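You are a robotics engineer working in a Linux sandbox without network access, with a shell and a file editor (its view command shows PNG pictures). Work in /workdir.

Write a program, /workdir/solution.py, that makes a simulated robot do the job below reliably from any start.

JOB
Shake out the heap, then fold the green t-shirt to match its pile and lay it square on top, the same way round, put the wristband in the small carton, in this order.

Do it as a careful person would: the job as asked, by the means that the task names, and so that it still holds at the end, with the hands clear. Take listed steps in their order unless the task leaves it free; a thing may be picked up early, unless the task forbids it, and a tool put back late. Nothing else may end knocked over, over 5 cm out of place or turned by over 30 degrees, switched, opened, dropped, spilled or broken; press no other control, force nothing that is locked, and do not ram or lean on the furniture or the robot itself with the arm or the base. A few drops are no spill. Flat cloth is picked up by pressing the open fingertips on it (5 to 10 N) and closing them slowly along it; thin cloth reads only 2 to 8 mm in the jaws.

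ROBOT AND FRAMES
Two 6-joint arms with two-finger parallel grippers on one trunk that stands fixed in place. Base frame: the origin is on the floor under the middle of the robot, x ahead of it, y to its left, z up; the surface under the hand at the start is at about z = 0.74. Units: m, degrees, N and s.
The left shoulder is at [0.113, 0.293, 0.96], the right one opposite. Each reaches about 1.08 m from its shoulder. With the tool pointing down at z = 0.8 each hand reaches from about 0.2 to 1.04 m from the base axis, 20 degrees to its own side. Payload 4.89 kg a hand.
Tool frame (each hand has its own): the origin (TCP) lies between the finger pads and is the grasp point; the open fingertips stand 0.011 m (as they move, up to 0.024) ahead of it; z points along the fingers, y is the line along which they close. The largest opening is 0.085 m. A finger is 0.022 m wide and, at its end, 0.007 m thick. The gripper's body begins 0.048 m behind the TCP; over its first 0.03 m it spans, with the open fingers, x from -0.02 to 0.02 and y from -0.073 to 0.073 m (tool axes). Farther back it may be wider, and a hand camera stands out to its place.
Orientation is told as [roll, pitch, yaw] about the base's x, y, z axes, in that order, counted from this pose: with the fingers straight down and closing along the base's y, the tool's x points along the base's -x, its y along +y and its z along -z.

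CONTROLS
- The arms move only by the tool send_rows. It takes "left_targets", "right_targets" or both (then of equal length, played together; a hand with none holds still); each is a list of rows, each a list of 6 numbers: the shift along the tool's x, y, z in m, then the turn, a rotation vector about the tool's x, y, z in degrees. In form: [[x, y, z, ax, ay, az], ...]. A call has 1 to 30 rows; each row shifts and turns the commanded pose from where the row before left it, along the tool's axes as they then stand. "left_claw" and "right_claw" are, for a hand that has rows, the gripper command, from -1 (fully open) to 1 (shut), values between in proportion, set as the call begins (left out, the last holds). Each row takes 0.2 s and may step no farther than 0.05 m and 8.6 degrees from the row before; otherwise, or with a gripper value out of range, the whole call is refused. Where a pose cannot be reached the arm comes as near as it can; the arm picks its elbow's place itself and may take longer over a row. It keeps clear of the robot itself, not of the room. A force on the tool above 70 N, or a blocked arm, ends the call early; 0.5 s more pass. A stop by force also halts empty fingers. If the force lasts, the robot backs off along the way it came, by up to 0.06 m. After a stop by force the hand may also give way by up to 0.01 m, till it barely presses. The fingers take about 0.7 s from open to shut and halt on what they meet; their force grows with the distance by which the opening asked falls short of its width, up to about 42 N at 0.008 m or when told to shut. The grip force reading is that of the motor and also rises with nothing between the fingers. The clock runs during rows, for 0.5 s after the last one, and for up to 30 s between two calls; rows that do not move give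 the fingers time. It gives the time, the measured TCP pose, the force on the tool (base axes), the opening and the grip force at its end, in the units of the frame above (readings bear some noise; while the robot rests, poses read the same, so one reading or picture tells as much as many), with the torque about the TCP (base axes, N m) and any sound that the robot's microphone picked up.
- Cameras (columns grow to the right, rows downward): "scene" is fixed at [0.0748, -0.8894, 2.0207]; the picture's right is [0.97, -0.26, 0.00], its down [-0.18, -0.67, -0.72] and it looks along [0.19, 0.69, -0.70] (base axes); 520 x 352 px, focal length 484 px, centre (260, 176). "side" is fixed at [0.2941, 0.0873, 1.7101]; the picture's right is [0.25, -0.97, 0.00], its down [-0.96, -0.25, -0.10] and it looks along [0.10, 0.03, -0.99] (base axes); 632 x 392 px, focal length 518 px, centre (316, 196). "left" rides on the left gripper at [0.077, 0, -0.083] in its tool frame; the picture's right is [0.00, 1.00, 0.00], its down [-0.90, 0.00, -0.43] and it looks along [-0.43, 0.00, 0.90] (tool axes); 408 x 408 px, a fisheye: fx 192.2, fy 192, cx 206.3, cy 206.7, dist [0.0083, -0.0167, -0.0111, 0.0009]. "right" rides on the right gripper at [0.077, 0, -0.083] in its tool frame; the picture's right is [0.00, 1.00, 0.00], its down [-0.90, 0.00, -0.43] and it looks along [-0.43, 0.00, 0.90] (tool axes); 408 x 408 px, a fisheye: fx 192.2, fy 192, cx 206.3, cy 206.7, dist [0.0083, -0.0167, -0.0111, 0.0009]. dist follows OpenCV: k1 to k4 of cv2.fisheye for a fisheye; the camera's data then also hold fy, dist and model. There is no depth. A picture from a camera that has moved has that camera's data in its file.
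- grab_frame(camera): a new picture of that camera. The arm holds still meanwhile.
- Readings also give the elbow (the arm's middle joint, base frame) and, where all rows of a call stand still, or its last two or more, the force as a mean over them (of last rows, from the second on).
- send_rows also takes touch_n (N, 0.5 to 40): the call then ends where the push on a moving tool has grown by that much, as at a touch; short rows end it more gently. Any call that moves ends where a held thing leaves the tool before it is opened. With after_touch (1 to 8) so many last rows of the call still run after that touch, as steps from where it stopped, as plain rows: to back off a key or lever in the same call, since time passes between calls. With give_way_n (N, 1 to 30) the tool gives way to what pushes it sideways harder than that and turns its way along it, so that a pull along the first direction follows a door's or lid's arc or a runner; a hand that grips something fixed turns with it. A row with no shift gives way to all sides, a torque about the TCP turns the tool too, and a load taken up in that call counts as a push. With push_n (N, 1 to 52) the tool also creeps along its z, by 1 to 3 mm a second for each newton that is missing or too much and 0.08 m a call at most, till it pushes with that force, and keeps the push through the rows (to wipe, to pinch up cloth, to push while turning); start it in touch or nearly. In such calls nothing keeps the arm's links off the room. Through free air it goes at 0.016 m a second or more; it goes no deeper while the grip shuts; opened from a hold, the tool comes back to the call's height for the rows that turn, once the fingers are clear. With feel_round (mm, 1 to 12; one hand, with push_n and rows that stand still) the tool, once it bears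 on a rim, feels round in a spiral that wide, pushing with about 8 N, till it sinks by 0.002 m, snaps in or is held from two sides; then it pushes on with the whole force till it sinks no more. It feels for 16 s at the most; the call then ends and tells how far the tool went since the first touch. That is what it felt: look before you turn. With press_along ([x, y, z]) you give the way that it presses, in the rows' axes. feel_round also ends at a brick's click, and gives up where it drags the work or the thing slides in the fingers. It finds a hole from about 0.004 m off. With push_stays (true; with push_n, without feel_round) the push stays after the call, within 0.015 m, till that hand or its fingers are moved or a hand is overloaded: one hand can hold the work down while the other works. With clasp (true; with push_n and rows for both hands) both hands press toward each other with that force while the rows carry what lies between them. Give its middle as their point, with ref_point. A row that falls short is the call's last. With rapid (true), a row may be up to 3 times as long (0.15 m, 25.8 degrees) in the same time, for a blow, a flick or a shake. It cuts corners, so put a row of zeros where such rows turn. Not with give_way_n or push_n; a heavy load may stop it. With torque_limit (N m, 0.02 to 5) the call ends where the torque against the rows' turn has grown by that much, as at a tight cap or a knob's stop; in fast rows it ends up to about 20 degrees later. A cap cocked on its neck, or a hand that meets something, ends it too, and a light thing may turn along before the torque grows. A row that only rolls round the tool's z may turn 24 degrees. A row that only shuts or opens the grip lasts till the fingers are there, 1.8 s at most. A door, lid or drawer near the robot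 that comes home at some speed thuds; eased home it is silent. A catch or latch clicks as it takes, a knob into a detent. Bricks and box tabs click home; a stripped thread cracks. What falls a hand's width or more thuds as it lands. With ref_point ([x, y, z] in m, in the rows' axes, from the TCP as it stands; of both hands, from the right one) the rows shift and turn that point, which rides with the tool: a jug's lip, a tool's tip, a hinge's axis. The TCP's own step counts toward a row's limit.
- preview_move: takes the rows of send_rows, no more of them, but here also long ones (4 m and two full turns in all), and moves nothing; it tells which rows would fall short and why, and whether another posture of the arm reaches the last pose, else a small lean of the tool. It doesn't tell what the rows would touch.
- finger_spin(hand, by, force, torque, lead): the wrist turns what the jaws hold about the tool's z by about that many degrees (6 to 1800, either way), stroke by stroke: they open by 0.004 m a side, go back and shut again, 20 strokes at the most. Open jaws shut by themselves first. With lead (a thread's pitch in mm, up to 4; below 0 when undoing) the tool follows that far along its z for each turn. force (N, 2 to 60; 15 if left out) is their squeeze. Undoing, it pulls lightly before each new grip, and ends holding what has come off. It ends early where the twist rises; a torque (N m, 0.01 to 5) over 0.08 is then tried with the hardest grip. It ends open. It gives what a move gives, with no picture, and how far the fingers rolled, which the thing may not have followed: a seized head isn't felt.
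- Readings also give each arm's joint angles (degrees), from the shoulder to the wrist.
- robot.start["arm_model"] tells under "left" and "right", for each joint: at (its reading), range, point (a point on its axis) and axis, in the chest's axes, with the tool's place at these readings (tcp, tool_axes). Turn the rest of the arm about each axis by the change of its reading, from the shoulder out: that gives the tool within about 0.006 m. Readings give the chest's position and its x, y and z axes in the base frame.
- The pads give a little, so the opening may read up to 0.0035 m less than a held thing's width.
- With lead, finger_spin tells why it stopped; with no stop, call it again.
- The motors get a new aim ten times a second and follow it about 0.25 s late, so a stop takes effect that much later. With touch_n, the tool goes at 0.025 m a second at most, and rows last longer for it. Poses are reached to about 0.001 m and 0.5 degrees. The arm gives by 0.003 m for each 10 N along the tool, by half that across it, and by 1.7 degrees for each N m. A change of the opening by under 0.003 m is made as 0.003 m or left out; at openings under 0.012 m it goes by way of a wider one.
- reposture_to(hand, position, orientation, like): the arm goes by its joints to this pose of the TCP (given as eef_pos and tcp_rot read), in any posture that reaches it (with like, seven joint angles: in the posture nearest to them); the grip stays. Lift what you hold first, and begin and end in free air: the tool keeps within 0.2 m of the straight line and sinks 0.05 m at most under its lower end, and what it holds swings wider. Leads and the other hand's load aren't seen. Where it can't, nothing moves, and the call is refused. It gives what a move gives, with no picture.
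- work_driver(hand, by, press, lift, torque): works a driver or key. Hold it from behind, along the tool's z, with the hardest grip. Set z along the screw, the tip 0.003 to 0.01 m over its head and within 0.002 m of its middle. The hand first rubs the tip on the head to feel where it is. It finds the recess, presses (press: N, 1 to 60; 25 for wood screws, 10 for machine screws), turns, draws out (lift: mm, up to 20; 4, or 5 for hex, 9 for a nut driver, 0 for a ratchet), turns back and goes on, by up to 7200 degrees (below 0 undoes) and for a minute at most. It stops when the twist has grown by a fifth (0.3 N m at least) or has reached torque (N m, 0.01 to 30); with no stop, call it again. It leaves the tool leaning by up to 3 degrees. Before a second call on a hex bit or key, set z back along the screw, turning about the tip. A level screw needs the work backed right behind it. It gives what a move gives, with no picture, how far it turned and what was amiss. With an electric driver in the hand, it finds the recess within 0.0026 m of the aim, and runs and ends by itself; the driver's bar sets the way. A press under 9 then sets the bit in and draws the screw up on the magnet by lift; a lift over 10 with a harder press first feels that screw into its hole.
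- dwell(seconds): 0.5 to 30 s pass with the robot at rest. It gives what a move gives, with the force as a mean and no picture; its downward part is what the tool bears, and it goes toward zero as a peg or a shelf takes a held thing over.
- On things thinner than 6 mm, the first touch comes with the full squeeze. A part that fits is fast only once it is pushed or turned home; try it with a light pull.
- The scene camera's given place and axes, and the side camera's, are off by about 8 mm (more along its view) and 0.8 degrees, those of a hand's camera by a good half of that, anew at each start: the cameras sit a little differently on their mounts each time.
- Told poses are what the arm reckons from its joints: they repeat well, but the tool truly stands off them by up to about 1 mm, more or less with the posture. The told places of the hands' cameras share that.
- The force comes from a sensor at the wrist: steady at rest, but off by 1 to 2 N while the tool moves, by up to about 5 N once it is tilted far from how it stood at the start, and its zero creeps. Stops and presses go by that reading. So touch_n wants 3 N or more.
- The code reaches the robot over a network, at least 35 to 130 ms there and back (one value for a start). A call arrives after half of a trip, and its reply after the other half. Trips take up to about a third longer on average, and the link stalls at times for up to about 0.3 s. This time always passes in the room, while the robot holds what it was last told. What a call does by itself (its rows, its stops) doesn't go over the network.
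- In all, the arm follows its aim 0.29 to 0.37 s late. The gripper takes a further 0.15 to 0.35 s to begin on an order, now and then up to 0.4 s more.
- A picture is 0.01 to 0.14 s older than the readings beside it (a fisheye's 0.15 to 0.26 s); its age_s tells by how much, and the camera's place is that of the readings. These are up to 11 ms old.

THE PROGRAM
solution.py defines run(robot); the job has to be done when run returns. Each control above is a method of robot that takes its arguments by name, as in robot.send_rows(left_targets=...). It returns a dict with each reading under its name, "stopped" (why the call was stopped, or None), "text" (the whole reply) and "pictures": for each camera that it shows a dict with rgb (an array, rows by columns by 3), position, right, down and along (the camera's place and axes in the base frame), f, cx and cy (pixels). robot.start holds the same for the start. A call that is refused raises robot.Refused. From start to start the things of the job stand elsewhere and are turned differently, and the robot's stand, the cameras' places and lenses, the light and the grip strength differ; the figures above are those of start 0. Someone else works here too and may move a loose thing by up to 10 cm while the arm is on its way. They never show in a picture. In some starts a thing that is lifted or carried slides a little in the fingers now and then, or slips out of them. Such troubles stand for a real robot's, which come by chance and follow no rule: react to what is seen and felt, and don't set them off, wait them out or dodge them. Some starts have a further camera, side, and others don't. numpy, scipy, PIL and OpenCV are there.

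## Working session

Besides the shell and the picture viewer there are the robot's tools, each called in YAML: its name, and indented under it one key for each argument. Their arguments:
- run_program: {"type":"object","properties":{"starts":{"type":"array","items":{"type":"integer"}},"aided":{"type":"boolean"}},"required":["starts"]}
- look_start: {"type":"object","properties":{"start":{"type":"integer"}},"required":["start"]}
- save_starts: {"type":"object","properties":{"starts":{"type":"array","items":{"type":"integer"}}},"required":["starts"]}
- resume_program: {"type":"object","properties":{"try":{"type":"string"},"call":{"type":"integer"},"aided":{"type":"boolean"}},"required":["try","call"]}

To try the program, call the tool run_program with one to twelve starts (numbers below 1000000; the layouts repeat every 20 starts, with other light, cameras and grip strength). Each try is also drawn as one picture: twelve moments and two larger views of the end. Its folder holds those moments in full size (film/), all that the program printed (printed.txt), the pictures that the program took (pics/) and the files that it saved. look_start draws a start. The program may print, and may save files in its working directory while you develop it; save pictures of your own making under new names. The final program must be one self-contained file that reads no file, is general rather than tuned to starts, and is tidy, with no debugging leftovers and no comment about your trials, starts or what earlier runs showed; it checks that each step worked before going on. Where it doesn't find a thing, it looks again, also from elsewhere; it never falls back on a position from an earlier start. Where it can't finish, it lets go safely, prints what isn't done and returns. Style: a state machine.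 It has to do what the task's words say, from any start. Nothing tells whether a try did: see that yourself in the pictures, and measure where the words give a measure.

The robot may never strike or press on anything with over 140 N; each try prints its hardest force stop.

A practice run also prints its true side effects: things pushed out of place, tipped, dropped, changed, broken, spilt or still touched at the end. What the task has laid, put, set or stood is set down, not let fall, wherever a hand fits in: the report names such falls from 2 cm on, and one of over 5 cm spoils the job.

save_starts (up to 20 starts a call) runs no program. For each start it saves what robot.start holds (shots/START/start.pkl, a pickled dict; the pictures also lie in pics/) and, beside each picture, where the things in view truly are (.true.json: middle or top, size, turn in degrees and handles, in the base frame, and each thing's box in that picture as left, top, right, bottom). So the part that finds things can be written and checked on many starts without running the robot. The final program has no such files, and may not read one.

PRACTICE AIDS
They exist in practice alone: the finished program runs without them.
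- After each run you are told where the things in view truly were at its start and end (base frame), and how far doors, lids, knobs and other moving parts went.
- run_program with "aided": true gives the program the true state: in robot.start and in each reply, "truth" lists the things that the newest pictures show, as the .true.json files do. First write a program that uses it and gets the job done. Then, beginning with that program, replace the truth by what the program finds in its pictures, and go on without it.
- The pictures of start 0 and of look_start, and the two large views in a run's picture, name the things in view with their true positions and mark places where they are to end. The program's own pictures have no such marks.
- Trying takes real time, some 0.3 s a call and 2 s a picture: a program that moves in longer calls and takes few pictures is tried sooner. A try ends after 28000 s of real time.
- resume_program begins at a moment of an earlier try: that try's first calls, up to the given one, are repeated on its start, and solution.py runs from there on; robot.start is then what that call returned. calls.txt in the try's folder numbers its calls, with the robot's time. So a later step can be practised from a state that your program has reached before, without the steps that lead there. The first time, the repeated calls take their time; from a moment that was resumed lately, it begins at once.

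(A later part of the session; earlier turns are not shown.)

run_program:
  starts: [2,3,4,5,7,8,9,12,15,17,18,19]
  aided: true

```text
start 2: the program ran to its end; ended at 416 s after 210 calls; force stops 0; side effects: none; picture: runs/021_start2/film.png
truly, at the start (base frame, m): green t-shirt middle [0.505, -0.018, 0.777], its own corners (two of the hem, then the upper outer ends) [[0.493, 0.05, 0.742], [0.523, 0.006, 0.742], [0.515, -0.129, 0.741], [0.442, -0.004, 0.745]], the middle of its top edge [0.498, -0.052, 0.797], 16% lying open; wristband middle [0.443, 0.319, 0.765], turned -102.0 degrees; band carton top [0.557, 0.324, 0.744], turned -104.0 degrees; small carton middle [0.557, 0.324, 0.765], turned -104.0 degrees
truly, at the end (base frame, m): green t-shirt middle [0.677, -0.045, 0.746], its own corners (two of the hem, then the upper outer ends) [[0.794, -0.329, 0.749], [0.597, -0.092, 0.757], [0.796, 0.198, 0.741], [0.483, -0.189, 0.746]], the middle of its top edge [0.546, 0.083, 0.742], 65% lying open; wristband middle [0.443, 0.319, 0.765], turned -102.0 degrees; band carton top [0.557, 0.324, 0.744], turned -104.0 degrees; folded green t-shirt middle [0.475, -0.447, 0.771], turned -81.0 degrees; folded green t-shirt middle [0.486, -0.435, 0.75], turned -83.0 degrees
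spread: the left arm would meet the room at [0.84 0.12 1.2 ]
spread: the left arm would meet the room at [0.84 0.12 1.2 ]
spread: the left arm would meet the room at [0.84 0.11 1.2 ]
Not done: shaking out the heap; folding the t-shirt; laying it on its pile; putting the wristband in the carton

start 3: the program ran to its end; ended at 419 s after 234 calls; force stops 0; side effects: none; picture: runs/021_start3/film.png
truly, at the start (base frame, m): green t-shirt middle [0.475, -0.042, 0.777], its own corners (two of the hem, then the upper outer ends) [[0.487, -0.11, 0.742], [0.457, -0.065, 0.742], [0.465, 0.069, 0.741], [0.538, -0.056, 0.745]], the middle of its top edge [0.482, -0.008, 0.797], 16% lying open; wristband middle [0.331, 0.339, 0.765], turned -94.0 degrees; band carton top [0.493, 0.296, 0.744], turned -70.0 degrees; small carton middle [0.493, 0.296, 0.765], turned -70.0 degrees
truly, at the end (base frame, m): green t-shirt middle [0.615, -0.184, 0.755], its own corners (two of the hem, then the upper outer ends) [[0.706, -0.455, 0.753], [0.54, -0.193, 0.748], [0.505, -0.11, 0.749], [0.664, -0.12, 0.758]], the middle of its top edge [0.611, -0.001, 0.742], 30% lying open; wristband middle [0.331, 0.339, 0.765], turned -94.0 degrees; band carton top [0.493, 0.296, 0.744], turned -70.0 degrees; folded green t-shirt middle [0.392, -0.433, 0.771], turned -90.0 degrees; folded green t-shirt middle [0.401, -0.43, 0.75], turned -93.0 degrees
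spread: the left arm would meet the room at [0.8 0.1 1.2]
spread: the left arm would meet the room at [0.8  0.12 1.2 ]
shake: the arms would meet
spread: the left arm would meet the room at [0.8  0.11 1.2 ]
pull_apart: stopped in row 1 (left hand): the held thing left the tool; the commanded pose is now the measured one
Not done: shaking out the heap; folding the t-shirt; laying it on its pile; putting the wristband in the carton

start 4: the program ran to its end; ended at 425 s after 223 calls; force stops 0; side effects: none; picture: runs/021_start4/film.png
truly, at the start (base frame, m): green t-shirt middle [0.455, -0.018, 0.777], its own corners (two of the hem, then the upper outer ends) [[0.443, 0.05, 0.742], [0.473, 0.005, 0.742], [0.465, -0.129, 0.741], [0.392, -0.004, 0.745]], the middle of its top edge [0.448, -0.052, 0.797], 16% lying open; wristband middle [0.363, 0.336, 0.765], turned -88.0 degrees; band carton top [0.49, 0.327, 0.744], turned -83.0 degrees; small carton middle [0.49, 0.327, 0.765], turned -83.0 degrees
truly, at the end (base frame, m): green t-shirt middle [0.656, -0.051, 0.746], its own corners (two of the hem, then the upper outer ends) [[0.79, -0.34, 0.745], [0.619, -0.099, 0.75], [0.705, 0.183, 0.762], [0.434, -0.184, 0.743]], the middle of its top edge [0.517, 0.086, 0.742], 69% lying open; wristband middle [0.363, 0.336, 0.765], turned -88.0 degrees; band carton top [0.49, 0.327, 0.744], turned -83.0 degrees; folded green t-shirt middle [0.402, -0.443, 0.771], turned -90.0 degrees; folded green t-shirt middle [0.411, -0.441, 0.75], turned -93.0 degrees
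shake: stopped in row 18 (right hand): the held thing left the tool; the commanded pose is now the measured one
spread: the left arm would meet the room at [0.8  0.12 1.2 ]
Not done: shaking out the heap; folding the t-shirt; laying it on its pile; putting the wristband in the carton

start 5: the program ran to its end; ended at 419 s after 212 calls; force stops 0; side effects: none; picture: runs/021_start5/film.png
truly, at the start (base frame, m): green t-shirt middle [0.405, -0.018, 0.777], its own corners (two of the hem, then the upper outer ends) [[0.393, 0.05, 0.742], [0.423, 0.005, 0.742], [0.415, -0.129, 0.741], [0.342, -0.004, 0.745]], the middle of its top edge [0.398, -0.052, 0.797], 16% lying open; wristband middle [0.314, 0.281, 0.765], turned -94.0 degrees; band carton top [0.472, 0.359, 0.744], turned -110.0 degrees; small carton middle [0.472, 0.359, 0.765], turned -110.0 degrees
truly, at the end (base frame, m): green t-shirt middle [0.581, -0.202, 0.755], its own corners (two of the hem, then the upper outer ends) [[0.664, -0.099, 0.758], [0.482, -0.021, 0.746], [0.551, -0.035, 0.741], [0.665, -0.469, 0.753]], the middle of its top edge [0.668, -0.23, 0.742], 36% lying open; wristband middle [0.314, 0.281, 0.765], turned -94.0 degrees; band carton top [0.472, 0.359, 0.744], turned -110.0 degrees; folded green t-shirt middle [0.363, -0.447, 0.771], turned -83.0 degrees; folded green t-shirt middle [0.375, -0.437, 0.75], turned -86.0 degrees
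spread: the left arm would meet the room at [0.75 0.11 1.2 ]
spread: the left arm would meet the room at [0.75 0.11 1.2 ]
pull_apart: stopped in row 9 (left hand): the held thing left the tool; the commanded pose is now the measured one
Not done: shaking out the heap; folding the t-shirt; laying it on its pile; putting the wristband in the carton

start 7: the program ran to its end; ended at 425 s after 208 calls; force stops 0; side effects: none; picture: runs/021_start7/film.png
truly, at the start (base frame, m): green t-shirt middle [0.474, -0.02, 0.775], its own corners (two of the hem, then the upper outer ends) [[0.393, -0.015, 0.742], [0.469, 0.003, 0.741], [0.491, -0.118, 0.741], [0.413, 0.053, 0.743]], the middle of its top edge [0.565, -0.073, 0.741], 17% lying open; wristband middle [0.341, 0.287, 0.765], turned -93.0 degrees; band carton top [0.465, 0.31, 0.744], turned -95.0 degrees; small carton middle [0.465, 0.31, 0.765], turned -95.0 degrees
truly, at the end (base frame, m): green t-shirt middle [0.714, -0.021, 0.753], its own corners (two of the hem, then the upper outer ends) [[0.68, 0.021, 0.756], [0.733, 0.138, 0.741], [0.713, 0.175, 0.743], [0.737, -0.292, 0.755]], the middle of its top edge [0.644, -0.061, 0.773], 36% lying open; wristband middle [0.341, 0.287, 0.765], turned -93.0 degrees; band carton top [0.465, 0.31, 0.744], turned -95.0 degrees; folded green t-shirt middle [0.436, -0.425, 0.771], turned -64.0 degrees; folded green t-shirt middle [0.443, -0.417, 0.75], turned -67.0 degrees
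spread: the left arm would meet the room at [0.8  0.14 1.2 ]
spread: the left arm would meet the room at [0.8  0.14 1.2 ]
Not done: shaking out the heap; folding the t-shirt; laying it on its pile; putting the wristband in the carton

start 8: the program ran to its end; ended at 436 s after 200 calls; force stops 0; side effects: none; picture: runs/021_start8/film.png
truly, at the start (base frame, m): green t-shirt middle [0.455, -0.018, 0.777], its own corners (two of the hem, then the upper outer ends) [[0.443, 0.05, 0.742], [0.473, 0.005, 0.742], [0.465, -0.129, 0.741], [0.392, -0.004, 0.745]], the middle of its top edge [0.448, -0.052, 0.797], 16% lying open; wristband middle [0.342, 0.277, 0.765], turned -105.0 degrees; band carton top [0.484, 0.363, 0.744], turned -71.0 degrees; small carton middle [0.484, 0.363, 0.765], turned -71.0 degrees
truly, at the end (base frame, m): green t-shirt middle [0.582, -0.077, 0.758], its own corners (two of the hem, then the upper outer ends) [[0.576, 0.037, 0.741], [0.565, -0.225, 0.743], [0.584, -0.275, 0.746], [0.581, 0.159, 0.745]], the middle of its top edge [0.538, -0.071, 0.755], 25% lying open; wristband middle [0.342, 0.277, 0.765], turned -105.0 degrees; band carton top [0.484, 0.363, 0.744], turned -71.0 degrees; folded green t-shirt middle [0.404, -0.454, 0.771], turned -93.0 degrees; folded green t-shirt middle [0.414, -0.454, 0.75], turned -96.0 degrees
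spread: the left arm would meet the room at [0.81 0.1  1.2 ]
spread: the left arm would meet the room at [0.81 0.1  1.2 ]
spread: the left arm would meet the room at [0.81 0.1  1.2 ]
Not done: shaking out the heap; folding the t-shirt; laying it on its pile; putting the wristband in the carton

start 9: the program ran to its end; ended at 431 s after 214 calls; force stops 0; side effects: none; picture: runs/021_start9/film.png
truly, at the start (base frame, m): green t-shirt middle [0.474, -0.02, 0.775], its own corners (two of the hem, then the upper outer ends) [[0.393, -0.015, 0.742], [0.469, 0.003, 0.741], [0.491, -0.118, 0.741], [0.413, 0.053, 0.743]], the middle of its top edge [0.565, -0.073, 0.741], 17% lying open; wristband middle [0.358, 0.327, 0.765], turned -85.0 degrees; band carton top [0.456, 0.303, 0.744], turned -86.0 degrees; small carton middle [0.456, 0.303, 0.765], turned -86.0 degrees
truly, at the end (base frame, m): green t-shirt middle [0.667, -0.084, 0.748], its own corners (two of the hem, then the upper outer ends) [[0.655, -0.018, 0.743], [0.744, 0.186, 0.744], [0.455, 0.034, 0.746], [0.742, -0.328, 0.759]], the middle of its top edge [0.55, -0.229, 0.742], 58% lying open; wristband middle [0.358, 0.327, 0.765], turned -85.0 degrees; band carton top [0.456, 0.303, 0.744], turned -86.0 degrees; folded green t-shirt middle [0.427, -0.438, 0.771], turned -102.0 degrees; folded green t-shirt middle [0.436, -0.44, 0.75], turned -105.0 degrees
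spread: the left arm would meet the room at [0.8  0.12 1.2 ]
spread: the left arm would meet the room at [0.8  0.12 1.2 ]
Not done: shaking out the heap; folding the t-shirt; laying it on its pile; putting the wristband in the carton

start 12: the program ran to its end; ended at 418 s after 199 calls; force stops 0; side effects: none; picture: runs/021_start12/film.png
truly, at the start (base frame, m): green t-shirt middle [0.475, -0.042, 0.777], its own corners (two of the hem, then the upper outer ends) [[0.487, -0.11, 0.742], [0.457, -0.065, 0.742], [0.465, 0.069, 0.741], [0.538, -0.056, 0.745]], the middle of its top edge [0.482, -0.008, 0.797], 16% lying open; wristband middle [0.349, 0.336, 0.765], turned -121.0 degrees; band carton top [0.512, 0.328, 0.744], turned -77.0 degrees; small carton middle [0.512, 0.328, 0.765], turned -77.0 degrees
truly, at the end (base frame, m): green t-shirt middle [0.597, -0.063, 0.758], its own corners (two of the hem, then the upper outer ends) [[0.615, -0.224, 0.742], [0.579, 0.048, 0.742], [0.588, 0.14, 0.752], [0.557, -0.249, 0.744]], the middle of its top edge [0.547, -0.054, 0.763], 24% lying open; wristband middle [0.349, 0.336, 0.765], turned -121.0 degrees; band carton top [0.512, 0.328, 0.744], turned -77.0 degrees; folded green t-shirt middle [0.414, -0.441, 0.771], turned -88.0 degrees; folded green t-shirt middle [0.423, -0.435, 0.75], turned -90.0 degrees
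spread: the left arm would meet the room at [0.8 0.1 1.2]
spread: the left arm would meet the room at [0.8 0.1 1.2]
spread: the left arm would meet the room at [0.8  0.11 1.2 ]
Not done: shaking out the heap; folding the t-shirt; laying it on its pile; putting the wristband in the carton

start 15: the program ran to its end; ended at 416 s after 204 calls; force stops 0; side effects: none; picture: runs/021_start15/film.png
truly, at the start (base frame, m): green t-shirt middle [0.424, -0.02, 0.775], its own corners (two of the hem, then the upper outer ends) [[0.343, -0.015, 0.742], [0.419, 0.003, 0.741], [0.441, -0.118, 0.741], [0.363, 0.053, 0.743]], the middle of its top edge [0.515, -0.073, 0.741], 17% lying open; wristband middle [0.335, 0.302, 0.765], turned -119.0 degrees; band carton top [0.47, 0.353, 0.744], turned -71.0 degrees; small carton middle [0.47, 0.353, 0.765], turned -71.0 degrees
truly, at the end (base frame, m): green t-shirt middle [0.618, -0.29, 0.757], its own corners (two of the hem, then the upper outer ends) [[0.47, -0.184, 0.743], [0.6, -0.038, 0.743], [0.697, -0.315, 0.741], [0.652, -0.385, 0.772]], the middle of its top edge [0.725, -0.417, 0.749], 33% lying open; wristband middle [0.335, 0.302, 0.765], turned -119.0 degrees; band carton top [0.47, 0.353, 0.744], turned -71.0 degrees; folded green t-shirt middle [0.365, -0.432, 0.771], turned -95.0 degrees; folded green t-shirt middle [0.374, -0.434, 0.75], turned -98.0 degrees
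spread: the left arm would meet the room at [0.76 0.12 1.21]
spread: the left arm would meet the room at [0.76 0.13 1.21]
Not done: shaking out the heap; folding the t-shirt; laying it on its pile; putting the wristband in the carton

start 17: the program ran to its end; ended at 404 s after 194 calls; force stops 0; side effects: none; picture: runs/021_start17/film.png
truly, at the start (base frame, m): green t-shirt middle [0.406, -0.04, 0.775], its own corners (two of the hem, then the upper outer ends) [[0.487, -0.045, 0.742], [0.411, -0.063, 0.741], [0.389, 0.058, 0.741], [0.467, -0.113, 0.743]], the middle of its top edge [0.315, 0.013, 0.741], 17% lying open; wristband middle [0.319, 0.274, 0.765], turned -84.0 degrees; band carton top [0.432, 0.293, 0.744], turned -81.0 degrees; small carton middle [0.432, 0.293, 0.765], turned -81.0 degrees
truly, at the end (base frame, m): green t-shirt middle [0.649, -0.076, 0.745], its own corners (two of the hem, then the upper outer ends) [[0.731, -0.368, 0.742], [0.538, -0.122, 0.759], [0.743, 0.199, 0.743], [0.453, -0.213, 0.749]], the middle of its top edge [0.541, 0.057, 0.745], 60% lying open; wristband middle [0.319, 0.274, 0.765], turned -84.0 degrees; band carton top [0.432, 0.293, 0.744], turned -81.0 degrees; folded green t-shirt middle [0.35, -0.429, 0.771], turned -87.0 degrees
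Not done: shaking out the heap; folding the t-shirt; laying it on its pile; putting the wristband in the carton

start 18: the program ran to its end; ended at 425 s after 203 calls; force stops 0; side effects: none; picture: runs/021_start18/film.png
truly, at the start (base frame, m): green t-shirt middle [0.455, -0.018, 0.777], its own corners (two of the hem, then the upper outer ends) [[0.443, 0.05, 0.742], [0.473, 0.006, 0.742], [0.465, -0.129, 0.741], [0.392, -0.004, 0.745]], the middle of its top edge [0.448, -0.052, 0.797], 16% lying open; wristband middle [0.335, 0.325, 0.765], turned -90.0 degrees; band carton top [0.461, 0.325, 0.744], turned -105.0 degrees; small carton middle [0.461, 0.325, 0.765], turned -105.0 degrees
truly, at the end (base frame, m): green t-shirt middle [0.689, -0.073, 0.748], its own corners (two of the hem, then the upper outer ends) [[0.727, 0.223, 0.749], [0.603, 0.012, 0.747], [0.745, -0.333, 0.742], [0.482, 0.003, 0.749]], the middle of its top edge [0.612, -0.251, 0.746], 52% lying open; wristband middle [0.335, 0.325, 0.765], turned -90.0 degrees; band carton top [0.461, 0.325, 0.744], turned -105.0 degrees; folded green t-shirt middle [0.423, -0.423, 0.771], turned -87.0 degrees; folded green t-shirt middle [0.433, -0.417, 0.75], turned -89.0 degrees
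spread: the left arm would meet the room at [0.8  0.13 1.2 ]
spread: the left arm would meet the room at [0.8  0.12 1.2 ]
Not done: shaking out the heap; folding the t-shirt; laying it on its pile; putting the wristband in the carton

start 19: the program ran to its end; ended at 405 s after 196 calls; force stops 0; side effects: none; picture: runs/021_start19/film.png
truly, at the start (base frame, m): green t-shirt middle [0.474, -0.02, 0.775], its own corners (two of the hem, then the upper outer ends) [[0.393, -0.015, 0.742], [0.469, 0.003, 0.741], [0.491, -0.118, 0.741], [0.413, 0.053, 0.743]], the middle of its top edge [0.565, -0.073, 0.741], 17% lying open; wristband middle [0.317, 0.274, 0.765], turned -70.0 degrees; band carton top [0.472, 0.297, 0.744], turned -125.0 degrees; small carton middle [0.472, 0.297, 0.765], turned -125.0 degrees
truly, at the end (base frame, m): green t-shirt middle [0.632, -0.321, 0.76], its own corners (two of the hem, then the upper outer ends) [[0.693, -0.292, 0.743], [0.736, -0.417, 0.756], [0.693, -0.275, 0.747], [0.64, -0.124, 0.757]], the middle of its top edge [0.506, -0.195, 0.756], 32% lying open; wristband middle [0.317, 0.274, 0.765], turned -70.0 degrees; band carton top [0.472, 0.297, 0.744], turned -125.0 degrees; folded green t-shirt middle [0.433, -0.463, 0.771], turned -96.0 degrees; folded green t-shirt middle [0.442, -0.465, 0.75], turned -98.0 degrees
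spread: the left arm would meet the room at [0.8  0.09 1.2 ]
spread: the left arm would meet the room at [0.8  0.08 1.2 ]
Not done: shaking out the heap; folding the t-shirt; laying it on its pile; putting the wristband in the carton
```

```bash
cd /workdir; cat tmp/t15.py; python tmp/t20.py 021 | cut -c1-170
```

```text
import sys,os,glob; sys.path.insert(0,'/workdir/tools')
from mock import *
globals().update(G)
os.chdir('/workdir/tmp/mock')
class Sh:
    def nearest(s,p): return p
def job(near,mid):
    m=Mock(10,[]); m.grab_frame=lambda camera: dict(pictures={camera:None}); J=Job(m); J.draw=lambda *a,**k:None; J.arms.truth=None
    J.room.near,J.room.far,J.room.left=near,near+0.8,0.545+(0.1 if mid>0.04 else 0); J.middle=mid
    J.pile,J.pile_size,J.pile_top=Frame((near+0.19,mid-0.41),0),np.array([0.209,0.233]),0.781; J.things=np.array([[near+0.1,mid+0.3]])
    J.arms.move({h:J.look_pose(h) for h in HANDS},step=FAST); return J
for near,mid in ((0.23,-0.034),(0.18,-0.04),(0.285,0.07),(0.285,-0.03)):
    out=[]
    for ang in range(-180,180,30):
        J=job(near,mid); f=Frame(np.array([J.room.front+0.3,mid])-0.13*heading(ang),ang)
        J.shirt=Sh(); J.shoulders=f,[Frame(f.world(mirrored(COLLAR,s)),ang) for s in (1,-1)],False
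        try: J.spread(); out.append('ok')
        except Setback as e: out.append(f'{ang}:{e}')
    for L in (0.45,0.58):
        J=job(near,mid); J.shirt=patches(filled(np.array([near+0.25,mid])+np.array([[0,0.1],[0.1,0],[0,-0.15],[-0.1,0]])),0)[0]
        J.find_shirt=lambda: patches(filled(np.array([near+0.47,mid-0.41])+np.array([[0,0],[0.05,0.2],[0.03,L],[-0.05,0.2]])),0)[0]
        try: J.shake()(); out.append('OK')
        except Setback as e: out.append(f'{L}:{e}')
    J=job(near,mid); J.find_shirt=lambda: patches(filled(np.array([near+0.47,mid-0.41])+np.array([[0,0],[0.05,0.2],[0.03,0.3],[-0.05,0.2]])),0)[0]
    J.arms.holds=lambda h: True
    try: J.unstack(); out.append('UN')
    except Setback as e: out.append(f'un:{e}')
    print(near,mid,out)
P='/workdir/runs/005_start10/pics/'
m=Mock(10,[P+'002_left.png',P+'003_right.png','/workdir/runs/010_start10/pics/134_right.png',P+'012_left.png','/workdir/runs/010_start10/pics/159_right.png']+['/workdir/runs/007_start10/pics/159_left.png']*12); J=Job(m); open('log.txt','w'); st=J.survey(); print(st(),J.inspect()); J.tries['take_band']=1; J.arms.holds=lambda h: True; print(J.take_band()()); print(open('log.txt').read())
021_start2
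  survey                                   open 0.16 | area 0.030 [0.66 0.63 1.  ] 3.6 [0.518 0.083] 241 False -> shake 
  shake       r:S0(15)          line 0.336 open 0.31 | area 0.058 [0.57 0.62 0.67] 3.01 [ 0.808 -0.296] 193 False -> shake 
  pull_apart  r:H1( 1) l:S0( 0) line 0.464 open 0.56 | area 0.103 [0.24 0.19 0.3 ] 1.22 [0.591 0.046] -34 False -> spread 
  spread                                   open 0.26 | area 0.045 [0.65 0.4  0.68] 3.01 [0.706 0.041] 195 False -> shake 
  pull_apart  r:S1( 1) l:H0( 3) line 0.481 open 0.58 | area 0.107 [0.25 0.34 0.48] 1.58 [ 0.604 -0.244] 51 False -> spread 
  spread                                   open 0.26 | area 0.047 [0.49 0.85 0.37] 2.7 [ 0.695 -0.103] 178 False -> shake 
  pull_apart  r:S1( 0) l:S0( 1) line 0.493 open 0.69 | area 0.129 [0.44 0.55 0.98] 2.84 [0.82  0.117] 187 False -> shake 
  pull_apart  r:H0( 1) l:S1(19) line 0.482 open 0.63 | area 0.116 [0.57 0.86 0.9 ] 3.46 [ 0.835 -0.252] 182 False -> shake 
  pull_apart  r:S1( 1) l:H0( 4) line 0.48  open 0.72 | area 0.131 [0.19 0.31 0.17] 1.04 [ 0.565 -0.26 ] 49 False -> spread 
  spread                                   open 0.24 | area 0.043 [0.52 0.6  0.99] 3.16 [ 0.694 -0.07 ] 179 False -> shake 
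  pull_apart  r:S1( 1) l:H0( 4) line 0.487 open 0.50 | area 0.089 [0.52 0.34 0.76] 2.65 [ 0.641 -0.231] 40 False -> shake 
  pull_apart  r:S0( 0) l:S1( 1) line 0.472 open 0.71 | area 0.131 [0.44 0.46 0.97] 2.75 [0.818 0.096] 192 False -> shake 
  pull_apart  r:H0( 2) l:S1( 1) line 0.505 open 0.65 | area 0.117 [0.21 0.25 0.28] 1.16 [0.534 0.091] -37 True -> shake 
021_start3
  survey                                   open 0.16 | area 0.028 [0.76 1.   0.68] 3.95 [ 0.357 -0.058] 39 False -> shake 
  pull_apart  r:S1( 2) l:H0( 3) line 0.52  open 0.67 | area 0.117 [0.23 0.24 0.31] 1.24 [ 0.5   -0.259] 40 False -> spread 
  spread                                   open 0.27 | area 0.047 [0.58 0.83 0.45] 3.01 [ 0.619 -0.201] 159 False -> shake 
  pull_apart  r:S1( 1) l:H0( 5) line 0.494 open 0.55 | area 0.096 [0.4  0.31 0.82] 2.31 [ 0.6   -0.296] 49 False -> spread 
  spread                                   open 0.26 | area 0.043 [0.41 0.77 0.7 ] 2.69 [ 0.5   -0.024] 7 False -> shake 
  shake       r:S0( 1)                     open 0.25 | area 0.029 [0.57 0.92 0.68] 3.29 [0.507 0.074] 0 True -> shake 
  pull_apart  r:H1(11) l:S0( 2) line 0.417 open 0.58 | area 0.102 [0.27 0.33 0.26] 1.41 [ 0.528 -0.027] -31 False -> spread 
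  spread                                   open 0.28 | area 0.048 [0.6  0.67 0.51] 2.98 [ 0.643 -0.084] 173 False -> shake 
  pull_apart  r:S1( 2) l:S0( 2) line 0.495 open 0.71 | area 0.126 [0.51 0.94 0.56] 3.02 [ 0.411 -0.027] -15 False -> shake 
  pull_apart  r:H0( 0) l:S1(12) line 0.495 open 0.44 | area 0.078 [0.5  0.76 0.91] 3.17 [ 0.774 -0.234] 185 False -> shake 
  pull_apart  r:S1( 3) l:S0( 0) line 0.489 open 0.87 | area 0.154 [0.57 0.69 0.28] 2.67 [ 0.821 -0.066] 175 True -> shake 
  pull_apart  r:H0( 1) l:S1(21) line 0.503 open 0.62 | area 0.109 [0.62 0.74 0.95] 3.55 [0.59  0.171] -69 False -> shake 
  pull_apart  r:S1( 3) l:S0( 1) line 0.482 open 0.79 | area 0.136 [0.48 0.77 0.91] 3.13 [0.771 0.103] 189 False -> shake 
  pull_apart  r:H0( 1) l:S1(15) line 0.507 open 0.30 | area 0.050 [0.54 1.   0.35] 2.98 [ 0.683 -0.211] 180 False -> shake 
021_start4
  survey                                   open 0.16 | area 0.028 [0.68 0.64 1.  ] 3.67 [0.458 0.084] 241 False -> shake 
  shake       r:H1( 5)                     open 0.21 | area 0.035 [0.57 0.97 0.66] 3.34 [0.568 0.077] 227 False -> shake 
  shake       r:H0( 7)          line 0.303 open 0.28 | area 0.049 [0.42 0.86 0.68] 2.8 [ 0.593 -0.428] 38 True -> shake 
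  pull_apart  r:S1(18) l:H0(10) line 0.414 open 0.39 | area 0.067 [0.56 0.92 0.55] 3.14 [ 0.776 -0.115] 173 False -> shake 
  pull_apart  r:H1(11) l:S0( 3) line 0.46  open 0.63 | area 0.108 [0.58 0.41 0.52] 2.67 [0.497 0.041] -37 False -> shake 
  pull_apart  r:S1( 0) l:S0( 4) line 0.497 open 0.71 | area 0.125 [0.59 0.65 0.93] 3.36 [ 0.387 -0.131] 8 False -> shake 
  pull_apart  r:H1( 0) l:S0( 2) line 0.52  open 0.60 | area 0.103 [0.53 0.41 0.54] 2.53 [0.522 0.06 ] -37 False -> shake 
  pull_apart  r:S1( 0) l:S0( 0) line 0.512 open 0.73 | area 0.126 [0.45 0.93 0.42] 2.71 [ 0.761 -0.26 ] 172 False -> shake 
  pull_apart  r:H1( 0) l:S0( 2) line 0.525 open 0.59 | area 0.103 [0.43 0.2  0.34] 1.84 [0.528 0.055] -40 False -> spread 
  spread                                   open 0.28 | area 0.046 [0.6  0.5  0.73] 3.03 [ 0.475 -0.109] 2 False -> shake 
  pull_apart  r:S0( 4) l:H1( 3) line 0.495 open 0.71 | area 0.121 [0.53 0.48 0.36] 2.43 [ 0.505 -0.237] 43 True -> shake 
  pull_apart  r:S1( 1) l:S0( 0) line 0.501 open 0.72 | area 0.126 [0.53 0.97 0.64] 3.21 [ 0.761 -0.253] 166 False -> shake 
  pull_apart  r:H0( 5) l:S1( 3) line 0.48  open 0.69 | area 0.120 [0.29 0.31 0.31] 1.49 [0.496 0.091] -37 True -> shake 
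021_start5
  survey                                   open 0.16 | area 0.029 [0.65 0.64 1.  ] 3.6 [0.412 0.081] 242 False -> shake 
  shake       r:S0( 9)          line 0.372 open 0.29 | area 0.051 [0.59 0.38 0.95] 3.09 [ 0.679 -0.195] 212 False -> shake 
  shake       r:H1( 7)          line 0.397 open 0.32 | area 0.055 [0.63 0.87 0.37] 3.11 [ 0.714 -0.337] 173 False -> shake 
  pull_apart  r:S0( 1) l:S1( 1) line 0.467 open 0.52 | area 0.088 [0.63 0.58 0.25] 2.73 [ 0.828 -0.074] 176 False -> shake 
  pull_apart  r:H1( 1) l:S0(23) line 0.485 open 0.56 | area 0.098 [0.73 1.   0.23] 3.42 [ 0.52  -0.233] 43 False -> shake 
  pull_apart  r:S0( 0) l:S1( 2) line 0.465 open 0.77 | area 0.139 [0.49 0.86 0.5 ] 2.82 [ 0.788 -0.265] 171 False -> shake 
  pull_apart  r:H1( 1) l:S0( 1) line 0.449 open 0.60 | area 0.106 [0.23 0.23 0.16] 1.08 [0.526 0.064] -41 False -> spread 
  spread                                   open 0.27 | area 0.046 [0.64 0.59 0.64] 3.15 [ 0.623 -0.064] 175 False -> shake 
  pull_apart  r:S1( 1) l:H0( 0) line 0.492 open 0.57 | area 0.100 [0.48 0.58 0.35] 2.37 [ 0.504 -0.173] 25 False -> spread 
  spread                                   open 0.24 | area 0.039 [0.63 0.63 0.42] 2.93 [ 0.59  -0.086] 190 False -> shake 
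  pull_apart  r:S0( 1) l:H1( 0) line 0.517 open 0.59 | area 0.102 [0.37 0.22 0.38] 1.72 [ 0.56  -0.237] 45 True -> shake 
  pull_apart  r:H1( 0) l:S0(19) line 0.482 open 0.61 | area 0.105 [0.6  0.96 0.61] 3.38 [ 0.555 -0.258] 49 False -> shake 
  pull_apart  r:S0( 0)          line 0.48  open 0.36 | area 0.061 [0.44 0.72 0.37] 2.43 [ 0.47  -0.175] 19 False -> shake 
021_start7
  survey                                   open 0.17 | area 0.029 [0.46 0.89 0.93] 3.2 [ 0.403 -0.072] 40 False -> shake 
  shake       r:S0( 4)          line 0.405 open 0.33 | area 0.061 [0.47 0.67 0.67] 2.75 [ 0.75  -0.334] 196 False -> shake 
  pull_apart  r:S1( 2) l:H0( 2) line 0.49  open 0.62 | area 0.112 [0.56 0.44 0.24] 2.37 [ 0.53  -0.212] 42 False -> spread 
  spread                                   open 0.28 | area 0.052 [0.54 0.75 0.6 ] 2.99 [ 0.506 -0.014] -4 False -> shake 
  pull_apart  r:S1( 1) l:H0( 4) line 0.457 open 0.48 | area 0.087 [0.51 0.71 0.58] 2.83 [ 0.577 -0.136] 27 False -> shake 
  shake       r:S0( 1)          line 0.366 open 0.32 | area 0.053 [0.57 0.66 0.56] 2.94 [ 0.559 -0.347] 36 False -> shake 
  shake       r:S1( 2)          line 0.384 open 0.37 | area 0.066 [0.49 0.9  0.59] 2.96 [ 0.586 -0.126] -20 False -> shake 
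  pull_apart  r:H0( 3) l:S0(14) line 0.45  open 0.64 | area 0.117 [0.45 0.91 0.83] 3.08 [0.788 0.082] 177 False -> shake 
  pull_apart  r:S1( 1) l:S0( 1) line 0.441 open 0.80 | area 0.148 [0.26 0.53 0.49] 1.8 [ 0.823 -0.043] 180 True -> shake 
  pull_apart  r:H1( 0) l:S0( 0) line 0.504 open 0.57 | area 0.103 [0.25 0.45 0.13] 1.34 [0.553 0.079] -42 False -> spread 
  spread                                   open 0.29 | area 0.051 [0.68 0.93 0.31] 3.26 [0.552 0.153] -35 False -> shake 
  pull_apart  r:S1( 8) l:H0( 2) line 0.482 open 0.51 | area 0.093 [0.51 0.49 0.48] 2.49 [ 0.551 -0.106] 24 False -> shake 
  pull_apart  r:S0( 1) l:S1( 2) line 0.45  open 0.36 | area 0.063 [0.54 0.35 1.  ] 2.97 [ 0.651 -0.159] 33 False -> shake 
021_start8
  survey                                   open 0.16 | area 0.029 [0.69 0.64 1.  ] 3.7 [0.475 0.083] 241 False -> shake 
  pull_apart  r:S1( 2) l:S0( 3) line 0.471 open 0.71 | area 0.127 [0.49 0.46 0.95] 2.89 [0.8   0.054] 189 False -> shake 
  pull_apart  r:H0( 1) l:S0(20) line 0.463 open 0.69 | area 0.124 [0.63 0.92 0.62] 3.44 [0.706 0.174] 262 False -> shake 
  pull_apart  r:S1( 0) l:H0( 6) line 0.472 open 0.55 | area 0.098 [0.67 0.53 0.29] 2.82 [ 0.558 -0.199] 32 False -> shake 
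  pull_apart  r:S0( 1) l:S1( 1) line 0.455 open 0.75 | area 0.136 [0.43 0.93 0.64] 2.88 [ 0.793 -0.269] 176 False -> shake 
  pull_apart  r:H0( 1) l:S1( 1) line 0.537 open 0.59 | area 0.105 [0.25 0.54 0.26] 1.56 [0.581 0.066] -43 False -> spread 
  spread                                   open 0.29 | area 0.050 [0.61 1.   0.5 ] 3.33 [0.564 0.061] -29 False -> shake 
  pull_apart  r:S1( 1) l:H0( 2) line 0.471 open 0.58 | area 0.102 [0.2  0.22 0.66] 1.49 [ 0.586 -0.277] 54 False -> spread 
  spread                                   open 0.24 | area 0.042 [0.6  0.46 0.47] 2.75 [ 0.525 -0.043] -7 False -> shake 
  pull_apart  r:S0( 3) l:H1( 2) line 0.473 open 0.58 | area 0.105 [0.22 0.26 0.46] 1.37 [ 0.587 -0.297] 50 True -> shake 
  pull_apart  r:H1( 3) l:S0( 0) line 0.469 open 0.77 | area 0.139 [0.2  0.21 0.28] 1.08 [0.509 0.056] -42 False -> spread 
  spread                                   open 0.25 | area 0.042 [0.51 0.47 0.79] 2.8 [ 0.66  -0.053] 185 False -> shake 
021_start9
  survey                                   open 0.17 | area 0.029 [0.41 0.89 0.9 ] 3.04 [ 0.403 -0.066] 40 False -> shake 
  pull_apart  r:S0( 5) l:S1( 3) line 0.411 open 0.68 | area 0.123 [0.57 0.63 0.9 ] 3.23 [0.793 0.047] 195 False -> shake 
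  pull_apart  r:H1( 1) l:S0( 3) line 0.485 open 0.64 | area 0.115 [0.3  0.36 0.26] 1.51 [0.522 0.041] -40 False -> spread 
  spread                                   open 0.28 | area 0.048 [0.66 0.7  0.83] 3.51 [0.657 0.018] 189 False -> shake 
  pull_apart  r:S0( 3) l:H1( 0) line 0.481 open 0.69 | area 0.122 [0.36 0.29 0.29] 1.66 [ 0.528 -0.261] 46 True -> shake 
  pull_apart  r:H1( 2) l:S0(12) line 0.489 open 0.51 | area 0.091 [0.62 0.86 0.51] 3.22 [0.59  0.089] -33 False -> shake 
  pull_apart  r:S0( 1) l:H1( 6) line 0.435 open 0.32 | area 0.058 [0.46 0.8  0.65] 2.83 [ 0.791 -0.157] 173 False -> shake 
  pull_apart  r:H1( 3) l:S0( 1) line 0.471 open 0.68 | area 0.121 [0.47 0.41 0.24] 2.05 [0.509 0.05 ] -39 False -> spread 
  spread                                   open 0.24 | area 0.042 [0.53 0.53 0.4 ] 2.52 [ 0.664 -0.06 ] 180 False -> shake 
  pull_apart  r:S0( 2) l:H1( 1) line 0.498 open 0.57 | area 0.103 [0.22 0.27 0.41] 1.34 [ 0.568 -0.23 ] 44 True -> shake 
  pull_apart  r:H1( 0) l:S0(18) line 0.471 open 0.61 | area 0.106 [0.58 1.   0.66] 3.42 [0.557 0.004] -45 False -> shake 
  pull_apart  r:S0( 1) l:H1( 0) line 0.47  open 0.58 | area 0.104 [0.38 0.29 0.22] 1.63 [ 0.544 -0.244] 40 True -> shake 
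021_start12
  survey                                   open 0.16 | area 0.028 [0.73 0.77 0.97] 3.93 [0.511 0.048] 234 False -> shake 
  pull_apart  r:S1( 2) l:H0( 1) line 0.499 open 0.67 | area 0.112 [0.19 0.36 0.2 ] 1.14 [ 0.52  -0.256] 42 False -> spread 
  spread                                   open 0.22 | area 0.034 [0.54 0.64 0.75] 3.01 [ 0.626 -0.009] 189 False -> shake 
  pull_apart  r:S1( 5) l:H0( 5) line 0.466 open 0.43 | area 0.072 [0.61 0.76 0.81] 3.39 [0.768 0.02 ] 180 False -> shake 
  pull_apart  r:S1(19) l:H0( 0) line 0.461 open 0.58 | area 0.097 [0.57 0.59 0.89] 3.2 [0.546 0.085] -49 False -> shake 
  pull_apart  r:S1( 3) l:H0( 5) line 0.477 open 0.68 | area 0.115 [0.33 0.23 0.65] 1.86 [ 0.564 -0.289] 56 False -> spread 
  spread                                   open 0.26 | area 0.042 [0.61 0.67 0.64] 3.15 [ 0.658 -0.046] 189 False -> shake 
  pull_apart  r:S0( 6) l:S1( 1) line 0.43  open 0.68 | area 0.117 [0.54 0.89 0.95] 3.45 [ 0.772 -0.218] 181 False -> shake 
  pull_apart  r:H0( 0) l:S1( 0) line 0.53  open 0.60 | area 0.100 [0.28 0.34 0.31] 1.5 [0.55  0.065] -39 True -> shake 
  pull_apart  r:S1( 2) l:S0( 1) line 0.472 open 0.91 | area 0.152 [0.65 0.41 0.32] 2.69 [ 0.856 -0.086] 184 True -> shake 
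  pull_apart  r:H0( 3) l:S1( 1) line 0.485 open 0.60 | area 0.100 [0.33 0.35 0.32] 1.66 [0.521 0.041] -32 False -> spread 
  spread                                   open 0.24 | area 0.040 [0.6  0.81 0.49] 3.09 [0.535 0.025] -20 False -> shake 
021_start15
  survey                                   open 0.17 | area 0.029 [0.59 0.89 0.88] 3.55 [ 0.357 -0.067] 43 False -> shake 
  shake       r:S0( 4)          line 0.408 open 0.36 | area 0.065 [0.53 0.61 0.36] 2.57 [ 0.741 -0.332] 186 False -> shake 
  pull_apart  r:S1( 1) l:H0( 2) line 0.502 open 0.67 | area 0.120 [0.25 0.29 0.32] 1.35 [ 0.529 -0.235] 44 False -> spread 
  spread                                   open 0.25 | area 0.043 [0.37 0.89 0.81] 2.8 [ 0.47  -0.031] 6 False -> shake 
  pull_apart  r:S1( 1) l:H0( 5) line 0.467 open 0.47 | area 0.085 [0.48 0.69 0.53] 2.65 [ 0.564 -0.107] 33 False -> shake 
  pull_apart  r:S0( 1) l:H1( 1) line 0.459 open 0.74 | area 0.133 [0.21 0.36 0.2 ] 1.17 [ 0.496 -0.219] 42 True -> shake 
  pull_apart  r:H1( 0) l:S0( 3) line 0.441 open 0.39 | area 0.069 [0.53 0.94 0.51] 3.04 [ 0.784 -0.083] 174 False -> shake 
  pull_apart  r:S1(19) l:H0( 1) line 0.454 open 0.52 | area 0.094 [0.55 0.87 0.85] 3.36 [ 0.769 -0.002] 176 True -> shake 
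  pull_apart  r:S1( 1) l:H0( 2) line 0.515 open 0.60 | area 0.106 [0.49 0.39 0.32] 2.19 [ 0.548 -0.225] 43 False -> spread 
  spread                                   open 0.25 | area 0.044 [0.61 0.84 0.29] 2.97 [0.478 0.123] -22 False -> shake 
  pull_apart  r:S0( 2) l:H1( 5) line 0.501 open 0.60 | area 0.110 [0.24 0.27 0.39] 1.39 [ 0.564 -0.238] 41 True -> shake 
  shake       r:H1( 3)          line 0.4   open 0.34 | area 0.062 [0.58 1.   0.26] 2.99 [ 0.503 -0.247] 10 False -> shake 
  shake       r:S0( 5)          line 0.409 open 0.33 | area 0.058 [0.56 0.67 0.68] 3.02 [ 0.532 -0.287] 18 False -> shake 
021_start17
  survey                                   open 0.17 | area 0.029 [0.46 0.89 0.92] 3.2 [ 0.48  -0.011] 218 False -> shake 
  pull_apart  r:S0( 4) l:H1( 0) line 0.428 open 0.69 | area 0.126 [0.46 0.33 0.79] 2.48 [ 0.5   -0.302] 41 True -> shake 
  pull_apart  r:S1( 1) l:S0( 1) line 0.458 open 0.31 | area 0.056 [0.54 1.   0.33] 2.95 [ 0.639 -0.11 ] 1 False -> shake 
  shake       r:H0( 9)          line 0.343 open 0.33 | area 0.060 [0.46 0.45 0.64] 2.47 [ 0.71  -0.277] 211 False -> shake 
  pull_apart  r:S1( 2) l:H0( 7) line 0.441 open 0.53 | area 0.095 [0.46 0.47 0.58] 2.43 [ 0.539 -0.111] 13 False -> shake 
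  pull_apart  r:S0( 0) l:S1( 1) line 0.429 open 0.70 | area 0.128 [0.47 0.55 1.  ] 2.97 [0.778 0.054] 195 False -> shake 
  pull_apart  r:H1( 2) l:S0( 9) line 0.453 open 0.53 | area 0.094 [0.56 0.73 0.92] 3.33 [ 0.551 -0.094] -15 False -> shake 
  pull_apart  r:H0( 2) l:S1(21) line 0.477 open 0.58 | area 0.102 [0.56 0.6  0.98] 3.27 [ 0.533 -0.136] -4 False -> shake 
  pull_apart  r:S1( 2) l:H0( 6) line 0.456 open 0.50 | area 0.090 [0.53 0.71 0.21] 2.51 [ 0.571 -0.192] 28 False -> shake 
  pull_apart  r:S0( 3) l:S1( 3) line 0.458 open 0.69 | area 0.125 [0.43 0.82 0.9 ] 3.02 [0.777 0.087] 195 False -> shake 
  pull_apart  r:H0( 1) l:S1( 0) line 0.519 open 0.60 | area 0.106 [0.27 0.27 0.2 ] 1.28 [0.535 0.054] -36 True -> shake 
021_start18
  survey                                   open 0.16 | area 0.029 [0.67 0.63 1.  ] 3.65 [0.47  0.083] 241 False -> shake 
  shake       r:S0(15)          line 0.327 open 0.31 | area 0.058 [0.44 0.89 0.59] 2.79 [ 0.78  -0.415] 173 False -> shake 
  pull_apart  r:H1( 1) l:S0( 0) line 0.498 open 0.59 | area 0.107 [0.28 0.26 0.28] 1.39 [0.556 0.052] -39 False -> spread 
  spread                                   open 0.27 | area 0.049 [0.58 0.79 0.42] 2.96 [ 0.677 -0.093] 181 False -> shake 
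  pull_apart  r:S0( 3) l:H1( 0) line 0.501 open 0.70 | area 0.126 [0.41 0.49 0.29] 2.0 [ 0.523 -0.246] 46 True -> shake 
  pull_apart  r:H1( 3) l:S0( 7) line 0.457 open 0.59 | area 0.108 [0.43 0.34 0.99] 2.62 [0.819 0.   ] 197 False -> shake 
  pull_apart  r:S1( 1) l:S0( 2) line 0.49  open 0.69 | area 0.126 [0.4  0.53 0.96] 2.68 [0.797 0.076] 183 False -> shake 
  pull_apart  r:H0( 1) l:S1(15) line 0.445 open 0.58 | area 0.105 [0.48 0.85 0.47] 2.77 [ 0.791 -0.276] 171 False -> shake 
  pull_apart  r:S1( 1) l:S0( 1) line 0.469 open 0.77 | area 0.136 [0.63 0.99 0.5 ] 3.39 [0.416 0.051] -24 True -> shake 
  pull_apart  r:H1( 5) l:S0( 1) line 0.524 open 0.55 | area 0.100 [0.42 0.52 0.29] 2.06 [0.564 0.099] -37 False -> spread 
  spread                                   open 0.28 | area 0.049 [0.51 0.72 0.24] 2.49 [ 0.671 -0.099] 159 False -> shake 
  pull_apart  r:S1( 1) l:H0( 4) line 0.482 open 0.52 | area 0.093 [0.54 0.52 0.54] 2.69 [ 0.548 -0.183] 30 False -> shake 
021_start19
  survey                                   open 0.17 | area 0.030 [0.43 0.9  0.89] 3.09 [ 0.398 -0.073] 40 False -> shake 
  pull_apart  r:S0( 9) l:S1( 0) line 0.425 open 0.39 | area 0.073 [0.47 0.76 0.81] 2.99 [ 0.802 -0.22 ] 183 False -> shake 
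  pull_apart  r:H1( 2) l:S0( 1) line 0.492 open 0.70 | area 0.131 [0.5  0.4  0.38] 2.29 [0.483 0.055] -39 False -> spread 
  spread                                   open 0.24 | area 0.042 [0.46 0.92 0.61] 2.91 [0.514 0.059] -16 False -> shake 
  pull_apart  r:S1( 1) l:H0( 4) line 0.467 open 0.56 | area 0.104 [0.49 0.21 1.  ] 2.69 [ 0.661 -0.331] 69 False -> shake 
  pull_apart  r:S0( 0) l:S1( 1) line 0.465 open 0.78 | area 0.148 [0.64 0.98 0.38] 3.28 [ 0.816 -0.055] 170 False -> shake flat? -162 [ 0.188  0.184  0.156  0.201  0.128 
  pull_apart  r:H0( 1) l:S1( 1) line 0.533 open 0.62 | area 0.115 [0.22 0.36 0.22] 1.24 [0.526 0.052] -43 True -> shake 
  pull_apart  r:S1( 2) l:S0( 0) line 0.468 open 0.79 | area 0.148 [0.3  0.32 0.39] 1.61 [ 0.821 -0.105] 181 True -> shake 
  pull_apart  r:H1( 0) l:S0( 0) line 0.538 open 0.58 | area 0.110 [0.28 0.29 0.33] 1.46 [0.542 0.051] -40 False -> spread 
  spread                                   open 0.22 | area 0.040 [0.53 0.78 0.79] 3.17 [ 0.469 -0.023] 2 False -> shake 
  pull_apart  r:S0( 3) l:H1( 2) line 0.481 open 0.61 | area 0.114 [0.52 0.4  0.45] 2.41 [ 0.561 -0.324] 52 True -> shake 
  shake       r:H1( 7)          line 0.349 open 0.32 | area 0.060 [0.5  0.71 0.94] 3.15 [ 0.644 -0.506] 44 False -> shake 
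```

```bash
cd /workdir; grep -B14 -A12 'SETBACK the arms would meet' runs/021_start3/log.txt | grep -v -E '^(left_|right_|chest|time_s|left joints|right joints)' | cut -c1-220; grep -h -B3 -A6 'SETBACK stopped' runs/021_start{3,4,5}/log.txt | grep -E '^(    #|SETBACK|==)' | cut -c1-200
```

```text
SETBACK the left arm would meet the room at [0.8  0.12 1.2 ]
    #74 t129.7 r807 l [0.559, 0.118, 0.86] [0, 0, -90] w2.0 F[1, -2, -1] r [0.56, -0.24, 0.861] [0, 0, 90] w4.4 F[0, 2, 0] 
    #75 t133.8 r850 l [0.559, 0.118, 0.775] [0, 0, -90] w2.0 F[0, -2, 2] r [0.56, -0.24, 0.776] [0, 0, 90] w4.4 F[0, 3, 4] 
    #76 t135.8 r872 l [0.559, 0.119, 0.774] [0, 0, -90] w44.9 F[0, 0, -1] r [0.561, -0.24, 0.776] [0, 0, 90] w44.9 F[0, 0, 1] 
    #77 t138.1 r881 l [0.558, -0.011, 1.148] [0, 0, 0] w44.9 F[0, 1, 0] r [0.56, -0.471, 1.15] [0, 0, 0] w44.9 F[0, 0, 0] 
== assess t 138.1 calls 77
pile [ 0.393 -0.433] 0.0 [0.202 0.23 ] [([0.392, -0.433, 0.771], 0.0), ([0.401, -0.43, 0.75], -3.0)]
   truth {'centre': [0.575, -0.057, 0.759], 'top_z': 0.791, 'own_corners': [[0.59, 0.067, 0.741], [0.563, -0.224, 0.742], [0.531, -0.213, 0.758], [0.58, 0.152, 0.744]], 'lies_open': 0.26, 'neck': [0.519, -0.032, 0.758]}
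   truth {'centre': [0.575, -0.057, 0.759], 'top_z': 0.791, 'own_corners': [[0.59, 0.067, 0.741], [0.563, -0.224, 0.742], [0.531, -0.213, 0.758], [0.58, 0.152, 0.744]], 'lies_open': 0.26, 'neck': [0.519, -0.032, 0.758]}
assess area 0.043 costs [0.41 0.77 0.7 ] 2.69 [ 0.5   -0.024] 7 face_up False
== shake t 138.1 calls 80
    #81 t140.9 r884 l [0.509, 0.269, 1.098] [0, 0, 0] w44.9 F[0, 0, 0] 
    #82 t144.4 r891 r [0.562, 0.164, 0.767] [0, 0, -19] w45.2 F[-1, 0, 6] 
    #83 t146.1 r905 r [0.563, 0.163, 0.769] [0, 0, -19] w4.1 F[0, -2, 11] 
SETBACK the arms would meet
    #84 t147.0 r913 r [0.563, 0.163, 0.769] [0, 0, -19] w4.1 F[0, -2, 10] 
    #85 t147.9 r921 r [0.563, 0.163, 0.769] [0, 0, -19] w4.1 F[0, -2, 10] 
    #86 t150.8 r945 r [0.563, 0.164, 0.772] [0, 0, -19] w44.9 F[1, 0, 0] 
    #87 t152.7 r959 l [0.558, -0.011, 1.148] [0, 0, 0] w44.9 F[0, 0, -1] 
== assess t 152.7 calls 87
   truth {'centre': [0.575, -0.048, 0.759], 'top_z': 0.791, 'own_corners': [[0.595, 0.076, 0.742], [0.563, -0.22, 0.742], [0.529, -0.203, 0.76], [0.582, 0.161, 0.749]], 'lies_open': 0.25, 'neck': [0.52, -0.023, 0.755]}
   truth {'centre': [0.575, -0.048, 0.759], 'top_z': 0.791, 'own_corners': [[0.595, 0.076, 0.742], [0.563, -0.22, 0.742], [0.529, -0.203, 0.76], [0.582, 0.161, 0.749]], 'lies_open': 0.25, 'neck': [0.52, -0.023, 0.755]}
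   truth {'centre': [0.575, -0.048, 0.759], 'top_z': 0.791, 'own_corners': [[0.595, 0.076, 0.742], [0.563, -0.22, 0.742], [0.529, -0.203, 0.76], [0.582, 0.161, 0.749]], 'lies_open': 0.25, 'neck': [0.52, -0.023, 0.755]}
assess area 0.029 costs [0.57 0.92 0.68] 3.29 [0.507 0.074] 0 face_up True
== shake t 152.7 calls 91
    #92 t155.7 r980 l [0.509, 0.269, 1.098] [0, 0, 0] w44.9 F[1, -1, -1] 
    #93 t158.6 r1003 r [0.658, -0.242, 0.765] [0, 0, 26] w44.9 F[0, -1, 6] 
SETBACK stopped in row 1 (left hand): the held thing left the tool; the commanded pose is now the measured one
    #228 t412.8 r2668 r [0.7, -0.466, 0.793] [0, 0, 0] w2.0 F[0, 0, 0] 
    #229 t414.1 r2678 r [0.7, -0.466, 0.778] [0, 0, 0] w2.0 F[0, 0, 1] 
    #230 t415.8 r2690 l [0.582, 0.02, 0.799] [0, 0, 9] w45.2 F[0, 0, -1] r [0.7, -0.466, 0.778] [0, 0, 0] w44.9 F[1, 0, 1] 
    #231 t417.5 r2697 l [0.56, -0.006, 1.15] [0, 0, 0] w45.2 F[1, 0, -2] r [0.561, -0.465, 1.153] [0, 0, 0] w45.2 F[0, 0, 0] 
== assess t 417.5 calls 231
SETBACK stopped in row 18 (right hand): the held thing left the tool; the commanded pose is now the measured one
    #18 t28.8 r133 r [0.549, 0.001, 1.217] [0, 0, 0] w45.5 F[0, 0, 0] 
    #19 t32.0 r136 l [0.56, 0.003, 1.151] [0, 0, 0] w85.3 F[0, 0, 0] r [0.56, -0.458, 1.149] [0, 0, 0] w45.5 F[-1, 0, 0] 
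== assess t 32.0 calls 19
SETBACK stopped in row 9 (left hand): the held thing left the tool; the commanded pose is now the measured one
    #206 t411.6 r2739 r [0.66, -0.464, 0.794] [0, 0, 0] w2.7 F[0, 0, 1] 
    #207 t413.0 r2749 r [0.66, -0.464, 0.779] [0, 0, 0] w2.7 F[0, 0, 1] 
    #208 t415.3 r2764 r [0.66, -0.464, 0.779] [0, 0, 0] w44.9 F[0, 0, 1] 
    #209 t417.3 r2775 l [0.561, -0.006, 1.148] [0, 0, 0] w34.3 F[0, 0, -1] r [0.565, -0.464, 1.154] [0, 0, 0] w44.9 F[0, 0, 1] 
== assess t 417.3 calls 209
```

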